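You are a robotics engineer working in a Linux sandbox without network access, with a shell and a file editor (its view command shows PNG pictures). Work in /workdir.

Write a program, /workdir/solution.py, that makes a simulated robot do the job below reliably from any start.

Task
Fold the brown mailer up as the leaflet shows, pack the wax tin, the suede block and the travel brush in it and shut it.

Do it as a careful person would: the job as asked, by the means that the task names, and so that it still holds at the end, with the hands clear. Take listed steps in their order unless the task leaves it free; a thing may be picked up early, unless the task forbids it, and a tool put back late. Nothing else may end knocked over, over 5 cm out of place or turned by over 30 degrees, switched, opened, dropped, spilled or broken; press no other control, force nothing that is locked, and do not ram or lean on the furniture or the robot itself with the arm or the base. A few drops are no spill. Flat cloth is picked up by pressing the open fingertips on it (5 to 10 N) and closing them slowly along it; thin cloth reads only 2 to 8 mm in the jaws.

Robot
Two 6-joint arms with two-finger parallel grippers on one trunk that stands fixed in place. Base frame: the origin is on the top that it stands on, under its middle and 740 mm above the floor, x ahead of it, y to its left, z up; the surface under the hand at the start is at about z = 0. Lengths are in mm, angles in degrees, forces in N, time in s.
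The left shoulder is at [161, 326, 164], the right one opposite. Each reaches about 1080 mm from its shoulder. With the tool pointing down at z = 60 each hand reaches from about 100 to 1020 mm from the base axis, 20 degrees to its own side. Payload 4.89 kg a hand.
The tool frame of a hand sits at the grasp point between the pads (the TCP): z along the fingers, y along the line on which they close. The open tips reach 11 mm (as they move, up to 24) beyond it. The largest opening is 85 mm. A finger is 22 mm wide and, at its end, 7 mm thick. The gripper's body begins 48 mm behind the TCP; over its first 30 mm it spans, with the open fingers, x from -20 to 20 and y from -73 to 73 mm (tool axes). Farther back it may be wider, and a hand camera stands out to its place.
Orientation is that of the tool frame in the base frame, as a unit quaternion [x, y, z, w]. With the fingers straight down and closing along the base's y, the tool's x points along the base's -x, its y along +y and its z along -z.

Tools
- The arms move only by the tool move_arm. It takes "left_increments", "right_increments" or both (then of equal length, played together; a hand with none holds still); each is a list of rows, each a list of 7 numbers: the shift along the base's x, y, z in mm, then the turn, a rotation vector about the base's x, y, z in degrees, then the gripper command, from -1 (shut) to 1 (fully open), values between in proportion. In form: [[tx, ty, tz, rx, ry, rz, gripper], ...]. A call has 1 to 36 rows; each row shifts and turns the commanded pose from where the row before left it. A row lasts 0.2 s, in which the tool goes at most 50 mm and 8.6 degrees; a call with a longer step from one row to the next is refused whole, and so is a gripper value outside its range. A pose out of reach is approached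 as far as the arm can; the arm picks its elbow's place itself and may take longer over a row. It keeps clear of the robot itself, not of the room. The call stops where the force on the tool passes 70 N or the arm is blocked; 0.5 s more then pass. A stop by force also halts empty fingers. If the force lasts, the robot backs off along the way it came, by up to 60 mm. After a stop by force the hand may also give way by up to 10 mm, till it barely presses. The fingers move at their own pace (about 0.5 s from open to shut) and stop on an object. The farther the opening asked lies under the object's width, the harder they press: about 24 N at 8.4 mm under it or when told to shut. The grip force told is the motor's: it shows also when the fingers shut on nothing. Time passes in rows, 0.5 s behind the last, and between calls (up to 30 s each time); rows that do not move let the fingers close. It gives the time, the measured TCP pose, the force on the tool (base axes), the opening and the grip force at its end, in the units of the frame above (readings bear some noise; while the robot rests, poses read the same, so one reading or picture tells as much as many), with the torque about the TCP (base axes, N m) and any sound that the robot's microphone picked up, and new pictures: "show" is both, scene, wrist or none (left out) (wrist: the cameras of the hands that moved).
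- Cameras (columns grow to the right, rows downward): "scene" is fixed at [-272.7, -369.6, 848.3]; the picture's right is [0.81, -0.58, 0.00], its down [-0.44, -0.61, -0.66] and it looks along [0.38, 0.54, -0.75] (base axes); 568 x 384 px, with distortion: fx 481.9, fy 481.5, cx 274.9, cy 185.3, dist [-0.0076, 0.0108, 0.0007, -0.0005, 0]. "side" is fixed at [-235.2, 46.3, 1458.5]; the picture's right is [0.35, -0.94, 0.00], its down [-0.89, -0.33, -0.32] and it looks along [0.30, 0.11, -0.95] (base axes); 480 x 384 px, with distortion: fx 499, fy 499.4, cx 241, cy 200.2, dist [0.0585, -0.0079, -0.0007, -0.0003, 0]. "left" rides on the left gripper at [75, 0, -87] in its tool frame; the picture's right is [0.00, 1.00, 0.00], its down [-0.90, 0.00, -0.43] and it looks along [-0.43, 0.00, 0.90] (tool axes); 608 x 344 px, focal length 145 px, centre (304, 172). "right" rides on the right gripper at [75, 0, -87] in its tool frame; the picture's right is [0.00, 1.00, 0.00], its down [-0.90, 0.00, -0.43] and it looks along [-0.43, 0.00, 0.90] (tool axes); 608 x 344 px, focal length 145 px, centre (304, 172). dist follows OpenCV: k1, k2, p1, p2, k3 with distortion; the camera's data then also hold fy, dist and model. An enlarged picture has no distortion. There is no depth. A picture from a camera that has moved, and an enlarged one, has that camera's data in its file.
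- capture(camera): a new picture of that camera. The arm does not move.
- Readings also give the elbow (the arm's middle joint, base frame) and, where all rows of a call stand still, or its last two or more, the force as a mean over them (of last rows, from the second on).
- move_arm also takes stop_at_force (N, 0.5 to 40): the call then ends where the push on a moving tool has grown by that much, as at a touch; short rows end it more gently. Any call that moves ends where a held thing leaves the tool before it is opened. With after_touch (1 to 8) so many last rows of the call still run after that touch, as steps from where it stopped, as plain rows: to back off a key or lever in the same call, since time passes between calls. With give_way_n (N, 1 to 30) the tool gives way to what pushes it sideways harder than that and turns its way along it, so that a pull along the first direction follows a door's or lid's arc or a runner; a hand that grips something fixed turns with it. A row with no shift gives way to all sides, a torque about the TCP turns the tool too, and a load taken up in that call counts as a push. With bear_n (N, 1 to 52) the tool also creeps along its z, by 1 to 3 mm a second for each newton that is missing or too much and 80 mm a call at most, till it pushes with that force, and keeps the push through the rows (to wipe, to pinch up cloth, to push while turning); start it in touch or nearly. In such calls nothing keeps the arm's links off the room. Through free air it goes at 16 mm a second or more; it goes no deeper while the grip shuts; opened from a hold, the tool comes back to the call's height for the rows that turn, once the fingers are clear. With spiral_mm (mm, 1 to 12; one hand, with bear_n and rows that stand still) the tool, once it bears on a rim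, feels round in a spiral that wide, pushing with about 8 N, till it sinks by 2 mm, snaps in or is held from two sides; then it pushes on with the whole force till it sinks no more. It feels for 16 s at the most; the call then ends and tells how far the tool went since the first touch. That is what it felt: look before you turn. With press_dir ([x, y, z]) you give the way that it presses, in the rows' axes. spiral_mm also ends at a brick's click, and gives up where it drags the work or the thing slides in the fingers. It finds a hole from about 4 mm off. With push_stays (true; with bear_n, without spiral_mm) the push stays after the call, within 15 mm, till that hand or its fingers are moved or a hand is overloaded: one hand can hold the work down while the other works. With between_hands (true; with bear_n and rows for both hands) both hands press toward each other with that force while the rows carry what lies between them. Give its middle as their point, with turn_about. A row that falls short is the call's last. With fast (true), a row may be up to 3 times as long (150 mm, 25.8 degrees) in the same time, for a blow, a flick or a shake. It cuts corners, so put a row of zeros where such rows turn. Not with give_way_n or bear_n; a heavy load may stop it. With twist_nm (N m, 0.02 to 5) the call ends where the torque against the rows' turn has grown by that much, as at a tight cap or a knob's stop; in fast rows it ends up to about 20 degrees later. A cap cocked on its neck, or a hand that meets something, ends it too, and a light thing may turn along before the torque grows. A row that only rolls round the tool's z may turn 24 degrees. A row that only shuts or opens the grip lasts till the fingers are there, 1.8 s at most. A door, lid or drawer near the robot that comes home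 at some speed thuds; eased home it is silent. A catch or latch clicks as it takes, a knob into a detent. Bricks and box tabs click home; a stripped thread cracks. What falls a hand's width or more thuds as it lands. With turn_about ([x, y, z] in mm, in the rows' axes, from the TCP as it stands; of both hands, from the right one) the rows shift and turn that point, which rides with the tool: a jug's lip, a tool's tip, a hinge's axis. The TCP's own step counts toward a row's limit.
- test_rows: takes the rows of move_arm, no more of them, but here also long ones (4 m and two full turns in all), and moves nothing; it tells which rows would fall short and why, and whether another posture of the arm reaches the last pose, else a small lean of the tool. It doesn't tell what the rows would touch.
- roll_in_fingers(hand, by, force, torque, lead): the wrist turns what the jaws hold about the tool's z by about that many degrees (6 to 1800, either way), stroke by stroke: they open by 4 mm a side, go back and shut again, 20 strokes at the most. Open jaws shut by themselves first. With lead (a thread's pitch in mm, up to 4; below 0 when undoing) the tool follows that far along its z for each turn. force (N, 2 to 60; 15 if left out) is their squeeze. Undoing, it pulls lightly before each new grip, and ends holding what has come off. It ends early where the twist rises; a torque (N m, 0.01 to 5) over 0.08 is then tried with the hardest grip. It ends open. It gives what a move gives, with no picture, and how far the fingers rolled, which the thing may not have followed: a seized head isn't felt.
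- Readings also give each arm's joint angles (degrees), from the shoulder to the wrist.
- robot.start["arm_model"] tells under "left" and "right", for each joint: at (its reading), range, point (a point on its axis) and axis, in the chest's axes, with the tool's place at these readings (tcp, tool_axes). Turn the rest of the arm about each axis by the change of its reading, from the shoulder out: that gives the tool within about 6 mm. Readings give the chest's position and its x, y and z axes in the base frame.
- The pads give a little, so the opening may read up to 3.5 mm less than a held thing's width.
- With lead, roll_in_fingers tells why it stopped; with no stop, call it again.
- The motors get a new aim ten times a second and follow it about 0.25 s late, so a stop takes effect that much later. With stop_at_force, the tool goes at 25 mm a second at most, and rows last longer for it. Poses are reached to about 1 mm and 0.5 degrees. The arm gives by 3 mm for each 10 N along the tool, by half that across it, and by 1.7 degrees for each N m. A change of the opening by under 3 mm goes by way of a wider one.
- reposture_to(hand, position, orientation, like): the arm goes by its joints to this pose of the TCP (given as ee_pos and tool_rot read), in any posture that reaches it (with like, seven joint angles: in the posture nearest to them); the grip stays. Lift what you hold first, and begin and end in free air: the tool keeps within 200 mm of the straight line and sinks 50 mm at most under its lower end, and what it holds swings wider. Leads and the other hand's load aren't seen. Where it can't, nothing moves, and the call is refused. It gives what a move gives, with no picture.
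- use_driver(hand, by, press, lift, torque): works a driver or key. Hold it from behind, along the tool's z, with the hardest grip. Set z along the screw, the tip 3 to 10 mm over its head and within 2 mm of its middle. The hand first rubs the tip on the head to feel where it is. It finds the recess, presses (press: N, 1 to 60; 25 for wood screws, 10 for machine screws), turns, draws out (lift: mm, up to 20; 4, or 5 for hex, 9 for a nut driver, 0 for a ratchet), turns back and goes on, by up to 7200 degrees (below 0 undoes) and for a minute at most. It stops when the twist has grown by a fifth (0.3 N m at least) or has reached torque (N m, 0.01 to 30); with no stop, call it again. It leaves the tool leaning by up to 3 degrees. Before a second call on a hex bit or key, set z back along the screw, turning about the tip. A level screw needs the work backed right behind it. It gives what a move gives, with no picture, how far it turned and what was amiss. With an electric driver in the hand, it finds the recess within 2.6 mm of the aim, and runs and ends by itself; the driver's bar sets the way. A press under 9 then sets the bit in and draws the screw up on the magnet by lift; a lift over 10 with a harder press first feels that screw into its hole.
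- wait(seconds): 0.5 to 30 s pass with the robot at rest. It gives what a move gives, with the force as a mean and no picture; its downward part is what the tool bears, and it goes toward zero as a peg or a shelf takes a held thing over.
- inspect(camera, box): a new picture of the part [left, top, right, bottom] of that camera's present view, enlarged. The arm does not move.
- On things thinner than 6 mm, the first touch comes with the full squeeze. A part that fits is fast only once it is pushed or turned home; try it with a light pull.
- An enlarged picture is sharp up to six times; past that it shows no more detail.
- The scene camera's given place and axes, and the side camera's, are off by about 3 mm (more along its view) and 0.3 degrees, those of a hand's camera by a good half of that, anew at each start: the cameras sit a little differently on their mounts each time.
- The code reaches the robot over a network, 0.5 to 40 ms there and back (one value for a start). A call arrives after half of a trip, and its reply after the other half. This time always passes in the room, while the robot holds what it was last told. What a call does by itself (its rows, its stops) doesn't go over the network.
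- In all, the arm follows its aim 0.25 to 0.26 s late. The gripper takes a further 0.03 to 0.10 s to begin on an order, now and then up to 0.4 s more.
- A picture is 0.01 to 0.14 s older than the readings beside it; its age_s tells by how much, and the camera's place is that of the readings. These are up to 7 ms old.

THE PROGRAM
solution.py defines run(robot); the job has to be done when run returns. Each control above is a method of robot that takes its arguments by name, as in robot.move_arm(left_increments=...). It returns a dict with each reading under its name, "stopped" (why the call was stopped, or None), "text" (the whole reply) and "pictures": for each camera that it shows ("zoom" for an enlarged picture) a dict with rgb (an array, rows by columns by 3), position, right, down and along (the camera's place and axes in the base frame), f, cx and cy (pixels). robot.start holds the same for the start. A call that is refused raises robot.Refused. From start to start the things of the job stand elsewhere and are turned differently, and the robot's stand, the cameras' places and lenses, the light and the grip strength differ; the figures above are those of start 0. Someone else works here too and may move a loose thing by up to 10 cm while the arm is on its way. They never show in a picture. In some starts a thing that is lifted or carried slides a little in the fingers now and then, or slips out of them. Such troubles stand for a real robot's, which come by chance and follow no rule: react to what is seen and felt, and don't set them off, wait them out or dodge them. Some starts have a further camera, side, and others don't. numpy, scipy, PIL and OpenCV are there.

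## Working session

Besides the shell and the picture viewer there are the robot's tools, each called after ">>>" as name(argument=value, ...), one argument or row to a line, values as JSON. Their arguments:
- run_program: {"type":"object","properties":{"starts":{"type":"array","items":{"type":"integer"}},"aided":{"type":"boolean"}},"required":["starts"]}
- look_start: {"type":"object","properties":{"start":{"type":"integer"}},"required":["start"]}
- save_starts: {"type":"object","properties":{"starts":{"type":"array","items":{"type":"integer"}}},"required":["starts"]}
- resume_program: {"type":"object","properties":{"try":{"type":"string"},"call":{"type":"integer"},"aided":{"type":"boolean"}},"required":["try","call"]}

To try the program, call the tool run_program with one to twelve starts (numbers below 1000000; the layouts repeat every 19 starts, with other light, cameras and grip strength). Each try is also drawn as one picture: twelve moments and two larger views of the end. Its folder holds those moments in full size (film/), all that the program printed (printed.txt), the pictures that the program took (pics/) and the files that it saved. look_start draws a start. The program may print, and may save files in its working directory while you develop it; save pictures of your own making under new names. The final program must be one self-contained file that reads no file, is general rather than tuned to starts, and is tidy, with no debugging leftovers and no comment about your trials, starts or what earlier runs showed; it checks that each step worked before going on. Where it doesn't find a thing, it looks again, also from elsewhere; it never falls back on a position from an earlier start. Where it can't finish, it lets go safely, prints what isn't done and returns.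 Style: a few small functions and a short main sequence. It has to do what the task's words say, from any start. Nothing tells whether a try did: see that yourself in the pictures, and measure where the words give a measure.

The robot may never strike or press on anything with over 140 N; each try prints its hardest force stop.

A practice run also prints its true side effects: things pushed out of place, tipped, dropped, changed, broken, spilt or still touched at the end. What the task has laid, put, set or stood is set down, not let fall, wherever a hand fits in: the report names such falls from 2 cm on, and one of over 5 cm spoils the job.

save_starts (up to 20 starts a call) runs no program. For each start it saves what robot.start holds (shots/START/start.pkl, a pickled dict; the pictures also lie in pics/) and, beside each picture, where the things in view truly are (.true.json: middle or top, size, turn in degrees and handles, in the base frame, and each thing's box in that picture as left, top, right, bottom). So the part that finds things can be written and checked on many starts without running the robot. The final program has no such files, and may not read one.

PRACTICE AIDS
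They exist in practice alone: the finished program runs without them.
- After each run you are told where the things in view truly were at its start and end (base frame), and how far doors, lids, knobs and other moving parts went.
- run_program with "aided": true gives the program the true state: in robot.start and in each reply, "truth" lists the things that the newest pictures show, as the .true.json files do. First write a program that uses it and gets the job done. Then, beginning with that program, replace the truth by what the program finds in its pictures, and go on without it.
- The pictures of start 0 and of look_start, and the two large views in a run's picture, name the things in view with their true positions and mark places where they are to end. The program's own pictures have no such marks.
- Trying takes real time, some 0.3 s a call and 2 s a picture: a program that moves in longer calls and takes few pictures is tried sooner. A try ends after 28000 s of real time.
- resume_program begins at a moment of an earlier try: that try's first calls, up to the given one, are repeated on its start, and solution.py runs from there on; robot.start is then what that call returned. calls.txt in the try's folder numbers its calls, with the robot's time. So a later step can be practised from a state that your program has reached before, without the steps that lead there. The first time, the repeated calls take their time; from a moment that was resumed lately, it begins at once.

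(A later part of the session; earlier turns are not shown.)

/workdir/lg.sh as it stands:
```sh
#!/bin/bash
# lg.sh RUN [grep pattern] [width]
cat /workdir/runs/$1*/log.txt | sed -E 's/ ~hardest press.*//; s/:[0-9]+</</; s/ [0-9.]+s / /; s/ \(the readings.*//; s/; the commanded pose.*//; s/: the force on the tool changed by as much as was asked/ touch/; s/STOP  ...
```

```bash
cd /workdir; for s in 424 443 405; do echo == $s; ./lg.sh 057_start$s 'PEEK|FAIL|SEE (look_over|seek)|heard' 150 | head -12; done; echo == 429; ./lg.sh 057_start429 '.' 160 | awk '$1>400' | head -50
```

```text
== 424
6 SEE seek_blank<survey p2 [163 -6 277] 720/836 err[ 0.9 -0.5  0.3]
272 PEEK before [77.3, 76.8, 0.3, 0.9, None, None] [ 1. -0. -0.] [-6. -5. 31.]
305 PEEK ('drawn', -1) [86.4, 77.8, 90.0, 55.0, 0.1, -0.0] [-1.  1.  1.] [-1. -2. 16.]
312 PEEK ('drawn', 1) [None, 85.7, 90.2, 52.0, 0.1, -0.0] [-1.  0. -1.] [-2. -0. 17.]
315   c170 push_till_click<push_home lF[-1 -1 15] R[83 28 14] e[-1. -1. 7.9] rF[1 -2 24] o7.0 ~heard: click
322 PEEK ('rolled', True) [86.6, 87.1, 89.5, 87.3, 0.0, -0.0] [-0. -0. -0.] [-0.  0.  1.]
339 PEEK before [86.6, 87.1, None, None, 0.4, 1.6] [ 4. -4. 32.] [-0.  0.  0.]
357   c200 push_till_click<push_home L[-82 28 14] e[0.9 -0.6 7.9] lF[8 -2 22] o6.5 rF[-1 -1 28] ~heard: click
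360 PEEK ('rolled', True) [87.1, 87.5, 89.5, 87.3, None, 87.8] [-1. -2. 26.] [ 1. -1. -0.]
== 443
7 SEE seek_blank<survey p2 [163 -6 277] 804/837 err[ 0.5 -0.8  0.4]
277 PEEK before [79.0, 80.0, 0.2, 0.8, None, None] [-0. -0.  0.] [-3. -6. 28.]
309 PEEK ('drawn', -1) [91.3, 80.2, 89.9, 64.9, 0.1, -0.0] [1. 0. 0.] [-1. -3. 16.]
316 PEEK ('drawn', 1) [None, 88.9, 89.9, 64.5, 0.1, -0.0] [-1.  0.  1.] [-1. -1.  9.]
319   c168 push_till_click<push_home lF[0 -2 8] R[83 28 14] e[0.2 -1. 2.8] rF[0 -2 18] o6.8 ~heard: click
326 PEEK ('rolled', True) [88.9, 89.8, 89.6, 94.3, 0.0, -0.0] [ 0. -0.  0.] [-0. -0. -0.]
344 PEEK before [88.9, 89.8, None, None, 0.4, 1.0] [ 6. -7. 30.] [ 0.  1. -0.]
363   c198 push_till_click<push_home L[-83 30 14] e[0.7 0.9 7.7] lF[0 -2 24] o6.9 rF[3 -1 28] ~heard: click
366 PEEK ('rolled', True) [88.9, 89.8, 89.6, 94.2, None, 89.0] [ 3. -1. 26.] [-0. -1. -0.]
== 405
7 SEE seek_blank<survey p2 [161 -5 277] 669/827 err[-0.2 -2.1  0.6]
305 PEEK before [86.1, 76.4, 0.2, 1.0, None, None] [-0. -0. -0.] [-4. -3. 29.]
336 PEEK ('drawn', -1) [91.4, 77.4, 90.4, 50.8, 0.1, 0.0] [-1.  0. -0.] [-3. -6. 22.]
343 PEEK ('drawn', 1) [None, 88.2, 90.3, 49.5, 0.1, 0.0] [-1.  1. -0.] [ 1. -4. 10.]
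347   c183 push_till_click<push_home lF[0 -3 11] R[84 29 14] e[0.1 0.2 8. ] rF[1 1 22] o6.4 ~heard: click
353 PEEK ('rolled', True) [88.4, 88.5, 89.5, 88.0, 0.1, 0.0] [-0. -0. -1.] [ 0.  1. -0.]
371 PEEK before [88.4, 88.4, None, None, 0.3, 1.0] [ 8. -5. 30.] [-0. -0. -1.]
390   c213 push_till_click<push_home L[-83 28 14] e[0.7 -0.8 7.6] lF[-1 -3 19] o6.5 rF[1 -2 22] ~heard: click
394 PEEK ('rolled', True) [88.4, 88.4, 89.6, 88.0, None, 88.1] [ 1. -3. 23.] [-0.  0.  0.]
== 429
403   c216 roll_side<roll_side lF[-5 -5 32] R[232 28 85]
404   c217 hold_floor<roll_side L[123 -6 85] R[232 28 85]
406   c218 hold_floor<roll_side L[-60 0 85]
407   c219 press<hold_floor L[-42 -1 13]
408   c220 press<hold_floor L[-42 2 4] e[-0.3 1.6 8.2] lF[-4 -5 22]
410   c221 roll_side<roll_side lF[-2 -5 23] R[228 28 6]
415   c222 roll_side<roll_side lF[-3 -1 22] R[83 27 28] e[-0.4 -2.1 4.2] rF[0 -6 12] o6.4
416   c223 push_till_click<push_home lF[-3 -2 23] R[83 29 23] e[-0.4 -0.5 5.5] rF[-1 -1 14] o6.4
417   c224 push_till_click<push_home lF[-4 -1 22] R[82 29 18] e[-0.9 -0.1 6.6] rF[2 -1 19] o7.7
418   c225 push_till_click<push_home lF[-3 -2 22] R[83 29 17] e[-0.7 -0.4 10.8] rF[1 0 28] o7.7
419   c226 push_till_click<push_home lF[-2 -1 22] R[82 28 16] e[-0.9 -0.9 12.7] rF[1 -7 44] o7.7
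420   c227 push_till_click<push_home lF[-2 -1 22] R[83 27 15] e[-0.6 -1.6 14.3] rF[0 -5 49] o7.7
420   c228 push_till_click<push_home lF[-4 -2 24] R[83 27 14] e[-0.4 -2.1 16.1] rF[-1 1 51] o7.7
421   c229 push_till_click<push_home lF[-3 0 21] R[83 27 14] e[-0.4 -2.3 18.3] rF[2 -3 60] o7.7
423   c230 push_home<roll_side lF[-3 -2 23] R[83 29 18] o11.7
424   c231 push_home<roll_side L[-42 1 84]
427   c232 draw_ear_down<draw_ear_down L[-84 -23 85] o29.9
431   c233 draw_ear_down<draw_ear_down L[-82 -23 21] e[1.2 -2.1 10.7] lF[-1 -9 31] o2.2
431 PEEK ('drawn', -1) [77.3, 78.8, 90.4, 49.7, 0.2, 0.0] [-1.  0. -0.] [-1. -9. 31.]
434   c234 release_ear<push_home L[-83 -21 74] e[-1. 1.7 -11.3] o30.0
435   c235 draw_ear_down<draw_ear_down L[-84 28 74] e[-1.1 3.2 -11.1] o30.0
438   c236 draw_ear_down<draw_ear_down L[-83 23 20] e[-0.1 1.6 9.7] lF[-1 0 23] o1.8
438 PEEK ('drawn', 1) [None, 81.8, 90.4, 51.3, 0.2, 0.0] [-1. -0. -0.] [-1.  0. 23.]
439   c237 push_till_click<push_home lF[-1 0 20] R[83 29 17] rF[0 0 3] o6.2
440   c238 push_till_click<push_home lF[-1 0 20] R[83 29 16] e[0.1 -0.3 5.2] rF[2 -1 18] o6.2
441   c239 push_till_click<push_home lF[-1 -1 21] R[83 28 16] e[-0.2 -0.8 9.7] rF[3 -1 32] o6.2
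442   c240 push_till_click<push_home lF[-1 -1 19] R[83 28 15] e[-0.4 -0.9 12. ] rF[0 -2 41] o6.2
443   c241 push_till_click<push_home lF[0 -1 19] R[83 28 15] e[-0.5 -1.1 14.2] rF[4 -2 45] o6.2
443   c242 push_till_click<push_home lF[0 -1 19] R[83 28 14] e[-0.8 -1.5 16. ] rF[-1 -1 51] o6.2
444   c243 push_till_click<push_home lF[0 -1 19] R[83 27 13] e[-0.7 -1.6 17.9] rF[-1 -1 58] o6.2
445   c244 push_home<roll_side lF[-1 -1 18] R[83 27 13] e[0. -1.6 4.4] rF[0 -1 19] o6.2
448   c245 release_ear<push_home L[-83 20 77] e[0.1 -1.7 -7.6] o30.0 rF[0 0 19]
451   c246 roll_side<roll_side R[131 0 129] o20.9
451 PEEK ('rolled', False) [78.8, 78.7, 89.4, 53.1, 0.4, 0.8] [ 1.  0. -2.] [-1.  0. -0.]
451 SEE fold_side<fold p247 [221 -93 -69] 28/53 err[27.4 18.5 18.7] Lbe=90(22) Lwg=0(-9) Rw=99(89) Rr=-15(53) Ri=23(109)
454   c249 press_tabs<fold_side L[-137 98 78] e[-0.4 -1.6 -7.4] o30.0
455   c250 press_tabs<fold_side L[-150 -2 122] e[-0.2 -2.1 -7.7]
456   c251 press_tabs<fold_side R[80 0 69] o6.0
457   c252 push_till_click<press_tabs R[80 0 61] rF[1 -1 4] o6.0
458   c253 push_till_click<press_tabs R[80 0 59] rF[1 -1 6] o6.5
459   c254 push_till_click<press_tabs R[80 1 56] rF[0 0 6] o6.5
460   c255 push_till_click<press_tabs R[79 1 54] rF[3 0 10] o6.8
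460   c256 push_till_click<press_tabs R[79 0 51] e[-1.5 0.4 2.6] rF[2 0 9] o7.4
461   c257 push_till_click<press_tabs R[79 1 49] e[-1.3 0.7 2.8] rF[3 0 10] o7.7
462   c258 push_till_click<press_tabs R[79 1 46] e[-1.8 1. 3.2] rF[4 -1 11] o8.5
464   c259 press_tabs<fold_side R[81 -1 89] o6.0
465   c260 press_tabs<fold_side R[81 -21 69] o6.0
466   c261 push_till_click<press_tabs R[80 -20 61] rF[1 0 3] o6.0
467   c262 push_till_click<press_tabs R[80 -20 59] rF[2 0 6] o6.7
468   c263 push_till_click<press_tabs R[80 -19 56] rF[2 -1 8] o6.7
```

```bash
cd /workdir && ls src && wc -l src/* && cat b.sh && cat src/c_fold.py
```

```text
a_motion.py
b_room.py
b_see.py
b_spot.py
b_track.py
c_fold.py
d_pack.py
e_close.py
f_main.py
  200 src/a_motion.py
  108 src/b_room.py
  201 src/b_see.py
   89 src/b_spot.py
  149 src/b_track.py
  393 src/c_fold.py
  206 src/d_pack.py
  100 src/e_close.py
  162 src/f_main.py
 1608 total
#!/bin/bash
cd /workdir; cat src/[a-y]_*.py exp/dbg.py "$@" > solution.py; python3 -m py_compile solution.py


HINGE_X, HINGE_Y, WALL, LID, RIM_X = 83.3, 48.7, 61.7, 94.9, 83.5
FINGER = 11.0
TIP_CORNERS = [(x, y, 0) for x in (-FINGER, FINGER) for y in (-7, 7)]

# A flap that is lifted off the table: its crease's name, a point on that crease, the way to its edge and how far that is.
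Flap = namedtuple("Flap", "crease hinge out length")
TUCK_FLAP = Flap("tuck", vec(30, HINGE_Y + WALL + LID), vec(0, 1), 56.2)
FRONT_FLAP = Flap("front", vec(-30, -HINGE_Y), vec(0, -1), 61.3)
UPRIGHT = {"back": 82, "front": 89}


def outward(hand):
    return 90 - 90 * hand


def lookout(hand):
    """From here that hand's camera sees the whole mailer."""
    return Way(vec(160 * hand, 80, 215), down(-90), 0)


def look_out(arms):
    for hand in sorted(HANDS, key=lambda h: arms.at(h).tip[2]):
        arms.go(hand, *route(arms, hand, lookout(hand), 215))


def lowest(turn):
    """How far a corner of the shut fingertips lies under their middle."""
    return -min(turn.apply(TIP_CORNERS)[:, 2])


def bearing_on(point, turn):
    """The waypoint at which the shut fingertips touch that point with their lowest corner or edge."""
    corners = turn.apply(TIP_CORNERS)
    return Way(point - corners[corners[:, 2] < 0.3 - lowest(turn)].mean(axis=0), turn, 0)


def press(arms, hand, xy, turn, newtons=32.0):
    """Pins the card under the shut fingertips."""
    level = CARD + lowest(turn)
    arms.go(hand, Way(vec(*xy, level + 9), turn, 0))
    arms.trust_reading(hand)
    arms.go(hand, Way(vec(*xy, level + 4), turn), Way(vec(*xy, level - 1), pace=2.5), Way(vec(*xy, level - newtons / 3), pace=5))
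    bear(arms, hand, newtons)


def bear(arms, hand, newtons):
    """Brings a pressing hand to that force."""
    for _ in range(3):
        missing = newtons - arms.force(hand)[2]
        if abs(missing) < 5:
            return
        arms.go(hand, above(arms.at(hand), -missing / 3, pace=4))


def swing(flap, radius, angles, back, up, pace):
    """Fingertip waypoints round a crease that lies on the table."""
    return [Way(vec(*(flap.hinge + flap.out * (radius * unit(a)[0] + back)), up + radius * unit(a)[1]), pace=pace) for a in angles]


def beside(flap, height, turn=None, pace=45):
    return Way(vec(*(flap.hinge + flap.out * (flap.length + FINGER + 5)), height), turn, 0, pace)


def catch_edge(arms, hand, flap, turn, deeper):
    """Pushes the fingers' side against a flat flap's edge, and swings it up."""
    level, hold, out = lowest(turn), arms.force(-hand)[2], vec(*flap.out, 0)
    # Friction digs the tips in when they slide away from the shoulder, and lifts them the other way.
    away, across = vec(*arms.stretch_way(hand), 0), vec(out[1], -out[0], 0)
    low = level - 1.2 - 2 * out @ away - deeper
    start = beside(flap, low).tip + across * np.sign(across @ away) * np.clip(4 - 12 * out @ away, 0, 10)
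    arms.go(hand, Way(vec(*start[:2], level + 4), turn, pace=25))
    arms.trust_reading(hand)
    arms.go(hand, Way(start, turn, pace=2))
    arms.go(hand, Way(beside(flap, low).tip - (9 + deeper) * out, pace=3))
    edge = (arms.felt(hand).tip[:2] - flap.hinge) @ flap.out - flap.length
    bear(arms, -hand, hold)
    arms.go(hand, *swing(flap, flap.length - 4, (0, 3, 7, 12), edge, low + 0.6, 4), *pause(0.4),
            *swing(flap, flap.length - 3.5, range(18, 61, 7), edge, level - 0.8, 8))


def lift_flap(arms, eyes, hand, flap, turn):
    """While the other hand pins the card, creases a flap until its edge stays off the table."""
    depths = [0, 0.6, 0, 1.2, 1.8]
    arms.go(hand, beside(flap, 0.75 * flap.length, turn))
    while eyes.follow({flap.crease: max(24, eyes.shape[flap.crease])})[flap.crease] < 12:
        if not depths:
            raise Failed(f"the {flap.crease} flap would not lift")
        catch_edge(arms, hand, flap, turn, depths.pop(0))
        arms.go(hand, beside(flap, 0.75 * flap.length, turn))
    arms.trust_reading(hand)


def get_under(flap):
    """Waypoints that take the fingertips under a creased flap and begin to raise it."""
    return [beside(flap, 3, pace=25), *swing(flap, flap.length, range(18, 44, 5), FINGER - 2.5, 3 - flap.length * unit(18)[1], 8)]


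def pinch(flap, angle, **rest):
    """The grip on a flap that stands at that angle."""
    tip = vec(*(flap.hinge + flap.out * 28 * unit(angle)[0]), CARD / 2 + 28 * unit(angle)[1])
    return Way(tip, spin(z=bearing(flap.out) - 90) * down(0, 0, 90 - angle), **rest)


def on_flap(flap, out, z, turn=None, pace=45):
    return Way(vec(*(flap.hinge + out * flap.out), z), turn, pace=pace)


def plan_grab(arms, flap, obstacles):
    """The right hand's turn for lifting a flap, and a pose for the left one that pins the card behind it."""
    turns = [down(bearing(flap.out), -lean * flap.out[1]) for lean in (0, 6, 12)]
    turn = roomiest(turns, lambda turn: min(room(1, arms.to_base(way), obstacles) for way in (beside(flap, 3, turn), on_flap(flap, 6, 25, turn))), 10)
    ways = (standing_by(arms, 1), beside(flap, 60, turn), on_flap(flap, 6, 25, turn), pinch(flap, 58))
    right = [part for way in ways for part in arm_shape(1, arms.to_base(way))[:3]]
    leans = sorted(((x, y) for x in range(-24, 25, 12) for y in range(-24, 25, 12)), key=np.linalg.norm)
    pins = (bearing_on(on_flap(flap, -behind, CARD).tip + (aside, 0, 0), down(camera, *lean))
            for aside in (-10, 25, -35, 55) for lean in leans for behind in (66, 78) for camera in range(0, 360, 45))
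    obstacles = np.vstack([obstacles, *right])
    return turn, roomiest(pins, lambda way: min(room(-1, arms.to_base(above(way, z)), obstacles) for z in (0, 50)), 16)


def check_pinch(arms):
    if not 1 < arms.read(1, "opening") < 4:
        raise Failed("the flap is not in the jaws")


def close_on(arms, grip):
    arms.trust_reading(1)
    arms.go(1, grip._replace(pace=15), Way(None, opening=0), *pause(0.4))
    check_pinch(arms)


def grab_flap(arms, eyes, flap):
    """The left hand pins the blank while the right one bends a flap up and pinches it."""
    planned, (turn, pin), grip = eyes.pose(), plan_grab(arms, flap, eyes.obstacles()), pinch(flap, 58, opening=34)
    if min(room(hand, arms.to_base(way), eyes.obstacles()) for hand, way in ((-1, pin), (1, along(grip, -42)))) < -8:
        raise Failed("the hands have no room at the blank")
    stand_by(arms, 1)
    arms.go(-1, *route(arms, -1, above(pin, 45), 70))
    arms.go(1, *route(arms, 1, beside(flap, 60, turn), 90))
    eyes.follow()
    if eyes.off(planned) > 15 or not eyes.recognised:
        raise Failed("the blank has been moved")
    press(arms, -1, pin.tip[:2], pin.turn)
    lift_flap(arms, eyes, 1, flap, turn)
    arms.go(1, *get_under(flap), on_flap(flap, 6, 25, pace=10), *pause(0.4), on_flap(flap, 57, 35, pace=25), on_flap(flap, 65, 70), along(grip, -42))
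    close_on(arms, grip)
    eyes.shape[flap.crease] = 58
    arms.go(-1, above(pin, 40))
    stand_by(arms, -1)


def chain(wall, lid, hand_angle, slack):
    """The pinch on the tuck flap that gives the back wall and the lid's crease these angles."""
    y, z = vec(HINGE_Y, 0) + WALL * unit(wall) + (LID + slack) * unit(wall + lid)
    return above(pinch(TUCK_FLAP._replace(hinge=vec(TUCK_FLAP.hinge[0], y)), hand_angle, pace=22), z)


def chain_angles(shape):
    return shape["back"], shape["lid"], np.clip(shape["back"] + shape["lid"] + shape["tuck"], 58, 110), 0


def grab_raised_tuck(arms, eyes):
    """Pinches the tuck flap where a creased back wall holds it up."""
    stand_by(arms, -1)
    arms.go(1, *route(arms, 1, along(chain(*chain_angles(eyes.shape)), -55, opening=70), 260))
    eyes.follow({k: eyes.shape[k] for k in ("back", "lid", "tuck")})
    close_on(arms, along(chain(*chain_angles(eyes.shape)), tip_reach(70) - tip_reach(0), opening=70))


def lead(arms, start, leg, seconds, slipped=0):
    """Leads the pinched tuck flap through these angles and holds it. A straight chain is then drawn taut, in case the pinch has slipped."""
    arms.go(1, *(along(chain(*angles), -slipped) for a, b in zip([start, *leg], leg) for angles in np.linspace(a, b, 5)[1:]), *pause(seconds))
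    while leg[-1][1] == 0 and slipped < 6 and -arms.force(1)[1:] @ unit(leg[-1][0]) < 2:
        slipped += 2
        arms.go(1, along(chain(*leg[-1]), -slipped))
    return slipped


def release_tuck(arms, start, last, slipped):
    lead(arms, start, [last], 0.4, slipped)
    arms.go(1, Way(None, opening=40), along(arms.at(1), -45, opening=40))


def bend_lid_back(arms, eyes):
    """Reaches under the lid and pushes the back wall over, so that the left hand stops the lid and bends it back."""
    wall, behind = Flap("back", vec(30, HINGE_Y), vec(0, 1), WALL), lambda y, z, lean, pace=45: Way(vec(30, y, z), down(0, 0, lean), 0, pace)
    arms.go(1, behind(255, 200, 10), behind(255, 20, 15), behind(228, 16, 30, 15), behind(200, 16, 42, 15), behind(103, 17, 44, 15),
            *swing(wall, 45, range(35, 141, 15), 9, 0, 12), *pause(4))
    arms.go(1, *swing(wall, 45, (100, 70, 40), 12, 0, 25), behind(190, 35, 40, 25), behind(225, 45, 20), behind(225, 215, 10), Way(vec(120, 0, 215)))
    let_go(arms)
    eyes.look_over({"back": 68, "lid": -8, "tuck": 20})


def lead_over(arms, eyes):
    """Leads the pinched tuck flap so that the back wall is creased well past square and the lid stays leaning back, and tells whether that went.
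    Pushed together near the table, a chain whose back wall has been up once buckles upward; one with its lid creased forward jams."""
    up, low = [(25, 0, 65, 4), (60, 0, 85, 5), (107, 0, 120, 5.5)], [(60, 0, 80, 3), (12, 0, 51, 2)]
    pushed, over = [(30, -30, 51, 0), (37, -42, 51, 0), (45, -54, 51, 0)], [(110, -70, 75, 0), (153, -80, 90, 0)]
    turn, last, slipped = down(-90, -17, -15), chain_angles(eyes.shape), 0
    arms.go(-1, *route(arms, -1, Way(vec(0, -24, 50), turn, 0), 200))
    eyes.follow()
    press(arms, -1, (0, -24), turn, 38)
    for leg, seconds in ((up, 3), (low, 0.4), (pushed, 0.6)):
        check_pinch(arms)
        slipped, last = lead(arms, last, leg, seconds, slipped), leg[-1]
    if arms.force(1)[1] > 8:
        release_tuck(arms, last, (40, -10, 75, 0), slipped)
        return False
    check_pinch(arms)
    lead(arms, last, over, 7, slipped)
    release_tuck(arms, over[-1], (90, -40, 90, 0), slipped)
    return True


def fold_back_wall(arms, eyes):
    for _ in range(3):
        fetch_blank(arms, eyes)
        if lead_over(arms, eyes):
            arms.go(1, Way(vec(120, 0, 190), opening=0))
            arms.go(-1, Way(vec(0, -24, 20)))
            return
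        bend_lid_back(arms, eyes)
    raise GivenUp("the lid keeps bending the wrong way")


def fold_front_wall(arms, eyes):
    flap, pushed = (FRONT_FLAP._replace(hinge=vec(x, -HINGE_Y)) for x in (54, 66))
    arms.go(-1, Way(vec(-30, 20, min(85, arms.at(-1).tip[2]))))
    press(arms, -1, (-30, 28), down(-90, -18, -3), 38)
    arms.go(1, Way(vec(120, 0, 190), None, 0), Way(vec(60, -110, 90), down(-90)))
    lift_flap(arms, eyes, 1, flap, down(-90))
    arms.go(1, *get_under(flap), *swing(pushed, 45, range(45, 136, 15), FINGER, CARD, 12))
    arms.trust_reading(1)
    arms.go(1, *swing(pushed, 45, (143, 151), FINGER, CARD, 12), *pause(7), *swing(pushed, 45, (120, 90, 70), 16, 5, 25), Way(vec(66, -95, 90)))
    arms.go(-1, Way(vec(-45, 15, 85)))


def hold_floor(arms, hand):
    """Pins the floor on that hand's side, from above the walls, unless it does so already."""
    if arms.force(hand)[2] < 15 or np.linalg.norm(arms.at(hand).tip[:2] - (42 * hand, 0)) > 12:
        turn = down(outward(hand), 14 * hand)
        rise(arms, 85, *HANDS)
        arms.go(hand, Way(vec(60 * hand, 0, 85), turn, 0))
        press(arms, hand, (42 * hand, 0), turn, 25)


def sweep_ear(arms, hand, end):
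    """Sweeps a front (-1) or back (1) ear nearly flat onto its wall, so that it springs back to square."""
    def way(out, into, z, lean_out, lean_y, swivel=0, pace=14):
        turn = down(-90 + hand * swivel, hand * lean_out, lean_y)
        return Way(vec(hand * (HINGE_X + out), end * (HINGE_Y - into), z), turn, 0, pace)

    if end > 0:
        start = [way(66, 10, 85, 6, 0, 90, 45), way(66, -34, 14, 14, 8, 90, 30), way(33, -33, 12, 32, 10, 90, 25)]
        sweep = [way(30, 14, 12, 26, 10, 90), way(16, 29, 33, 16, 0, 45)]
    else:
        start = [way(66, -10, 85, 0, -6, 0, 45), way(64, -41, 12, 0, -6, 0, 30), way(32, -40, 10, 0, -10, 0, 25)]
        sweep = [way(29, 11, 10, 9, -11, 20), way(15, 29, 33, 12, 4)]
    sweep += [way(-8, 32, 33, 10, 2 - 8 * end), way(-19, 26, 27, 5, -16 * end)]
    hold_floor(arms, -hand)
    arms.go(hand, *start)
    arms.trust_reading(hand)
    arms.go(hand, *sweep, way(-26, 21, 12, 4, -16 * end, 0, 8), way(-27, 16, 12, 4, -16 * end, 0, 4), *pause(2.4),
            *sweep[:1:-1], way(16, 30, 33, 12, 4), way(30, 36, 85, 8, 0, 0, 45))


def fold_ear(arms, eyes, hand, end):
    """An ear that jams is not creased but pushes the tray along; then it is swept again."""
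    wall, leaning = ("front", 78) if end < 0 else ("back", 69)
    for _ in range(3):
        before = eyes.pose()
        sweep_ear(arms, hand, end)
        eyes.shape[f"{HANDS[hand]} {wall} ear"] = 90
        eyes.follow({wall: leaning})
        if eyes.off(before) < 13:
            return
        recentre(arms, eyes)


def fold_ears(arms, eyes, hand):
    """Folds in the ears on that hand's side, and then pins the floor there, from where its camera sees them."""
    for end, wall in ((-1, "front"), (1, "back")):
        if eyes.shape[f"{HANDS[hand]} {wall} ear"] < 70:
            fold_ear(arms, eyes, hand, end)
    hold_floor(arms, hand)


def right_walls(arms, eyes):
    """Nudges both long walls upright again, or their ears would stand too high for the side walls."""
    front = lambda y, z, pace=45: Way(vec(58, y, z), down(-90), 0, pace)
    back = lambda y, z, pace=45: Way(vec(30, y, z), down(0, 8, 8), 0, pace)
    hold_floor(arms, -1)
    arms.go(1, front(-20, 85), front(-106, 85), front(-106, 34), front(-84, 42, 15), front(-58, 42, 10), *pause(1), front(-80, 42), front(-80, 90))
    arms.go(1, Way(vec(110, -30, 140)), Way(vec(120, 100, 200), down(0, 8, 8)), back(215, 200), back(215, 105), back(165, 112, 20),
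            back(105, 145, 15), *pause(2.4), back(190, 125, 25), back(195, 215), Way(vec(130, 120, 215)), lookout(1))


def side_angles(hand):
    return {f"{HANDS[hand]} {part}": angle for part, angle in (("wall", 90), ("rim", 85), ("inner", 94))}


def lift_side(arms, eyes, hand):
    """Creases the inner wall up off the table, while the other hand pins the outer one."""
    turn, over = down(outward(hand), 0, 12), down(outward(-hand), -14 * hand, -4)
    rise(arms, 85, *HANDS)
    arms.move({hand: [Way(vec(230 * hand, 22, 85), turn, 0)], -hand: [*pause(0.6), Way(vec(122 * hand, -8, 85), over, 0)]})
    press(arms, -hand, (122 * hand, -8), over)
    lift_flap(arms, eyes, hand, Flap(f"{HANDS[hand]} inner", vec(150 * hand, 22), vec(hand, 0), 63.3), turn)


def push_till_click(arms, hand, way, depths):
    """Presses down on a side wall step by step, giving way outward where the wall pushes the hand that way."""
    for depth in depths:
        way = way._replace(tip=way.tip + (hand * np.clip(0.25 * hand * arms.force(hand)[0] - 0.5, 0, 2), 0, 0))
        arms.go(hand, above(way, -depth, pace=3))
        if arms.heard("click") or arms.force(hand)[2] > 54:
            break
    return arms.heard("click")


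def draw_ear_down(arms, hand, end):
    """Pinches a front (-1) or back (1) ear and draws it down, which holds its wall upright."""
    grip = Way(vec(hand * HINGE_X, 25 * end, 22), down(-90), 30, 20)
    arms.go(hand, above(grip, 63, pace=45))
    arms.trust_reading(hand)
    arms.go(hand, grip, Way(None, opening=0), *pause(0.4), Way(grip.tip - (0, 4 * end, 12), pace=3))


def release_ear(arms, hand):
    arms.trust_reading(hand)
    arms.go(hand, Way(None, opening=30), *pause(0.6), level_with(arms.at(hand), 85)._replace(opening=30, pace=25))


def push_home(arms, hand, way, bare_ears):
    """Presses a rolled side wall down. If it rides on the ears of leaning walls, the other hand rights these by their other ears."""
    depths, light = (-6, 0, 5, 8, 10.5, 13, 15.5, 18), above(way, 7, opening=12, pace=5)
    clicked = push_till_click(arms, hand, way, depths)
    if not clicked and bare_ears:
        arms.go(hand, light)
        rise(arms, 85, -hand)
        draw_ear_down(arms, -hand, -1)
        release_ear(arms, -hand)
        draw_ear_down(arms, -hand, 1)
        clicked = push_till_click(arms, hand, way, depths)
        arms.go(hand, above(way, -2, pace=5))
        release_ear(arms, -hand)
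    return clicked


def roll_side(arms, hand, bare_ears):
    """Raises a side wall, rolls its inner wall over and down, and presses it with the palm. Tells whether the tabs clicked."""
    def fork(x, z, lean, opening, y, tilt=12, pace=15):
        middle = vec(x, z) + opening / 2 * unit(-lean)
        return Way(vec(hand * middle[0], y, middle[1]), down(-90, hand * lean, tilt), opening, pace)

    path = ((212, 8, 12, 0, 28), (175, 38, 18, 0, 20), (135, 66, 26, 0, 10), (100, 84, 34, 50, 0, 14), (72, 84, 40, 50, 0, 14),
            (50, 76, 40, 50, 0, 14), (46, 63, 25, 46, 0), (53, 38, 10, 35, 10, 0), (60, 30, 2, 30, 22, -22), (81, 24, 0, 4.5, 29, -39))
    arms.go(hand, fork(232, 85, 12, 0, 28, pace=45))
    hold_floor(arms, -hand)
    arms.go(hand, fork(232, 45, 12, 0, 28, pace=45), fork(228, 6, 12, 0, 28, pace=25))
    arms.go(hand, *(fork(*p) for p in path))
    clicked = push_home(arms, hand, fork(81, 11, 0, 4.5, 29, -39), bare_ears)
    arms.go(hand, fork(81, 16, 0, 4.5, 29, -39), fork(74, 19, 0, 20, 29, -39), *pause(0.8), fork(74, 27, 0, 20, 29, -36),
            fork(74, 85, 0, 20, 0, 0, 45), Way(vec(130 * hand, 0, 130)))
    return clicked or arms.heard("click")


def press_tabs(arms, hand):
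    """Presses on the inner wall's top edge with the shut fingertips."""
    rise(arms, 85, -hand)
    arms.go(-hand, Way(vec(-150 * hand, 0, 130), None, 0))
    for y in (0, -20, 20):
        touch = Way(vec(hand * (RIM_X - 3), y, WALL + 2), down(-90, -10 * hand), 0)
        arms.go(hand, above(touch, 25), above(touch, 6, pace=10))
        clicked = push_till_click(arms, hand, touch, np.arange(3, 22, 3))
        arms.go(hand, above(touch, 25, pace=10))
        if clicked:
            return
    raise Failed("a side wall's tabs did not click home")


def fold_side(arms, eyes, hand):
    wall, other = (f"{HANDS[h]} wall" for h in (hand, -hand))
    if eyes.shape[wall] < 15:
        eyes.shape.update(dict.fromkeys(side_angles(hand), 0))
        lift_side(arms, eyes, hand)
    elif eyes.shape[other] < 15:
        right_walls(arms, eyes)
        eyes.follow(UPRIGHT)
    if not roll_side(arms, hand, eyes.shape[other] < 15) and eyes.follow(side_angles(hand))[wall] > 80:
        press_tabs(arms, hand)
```

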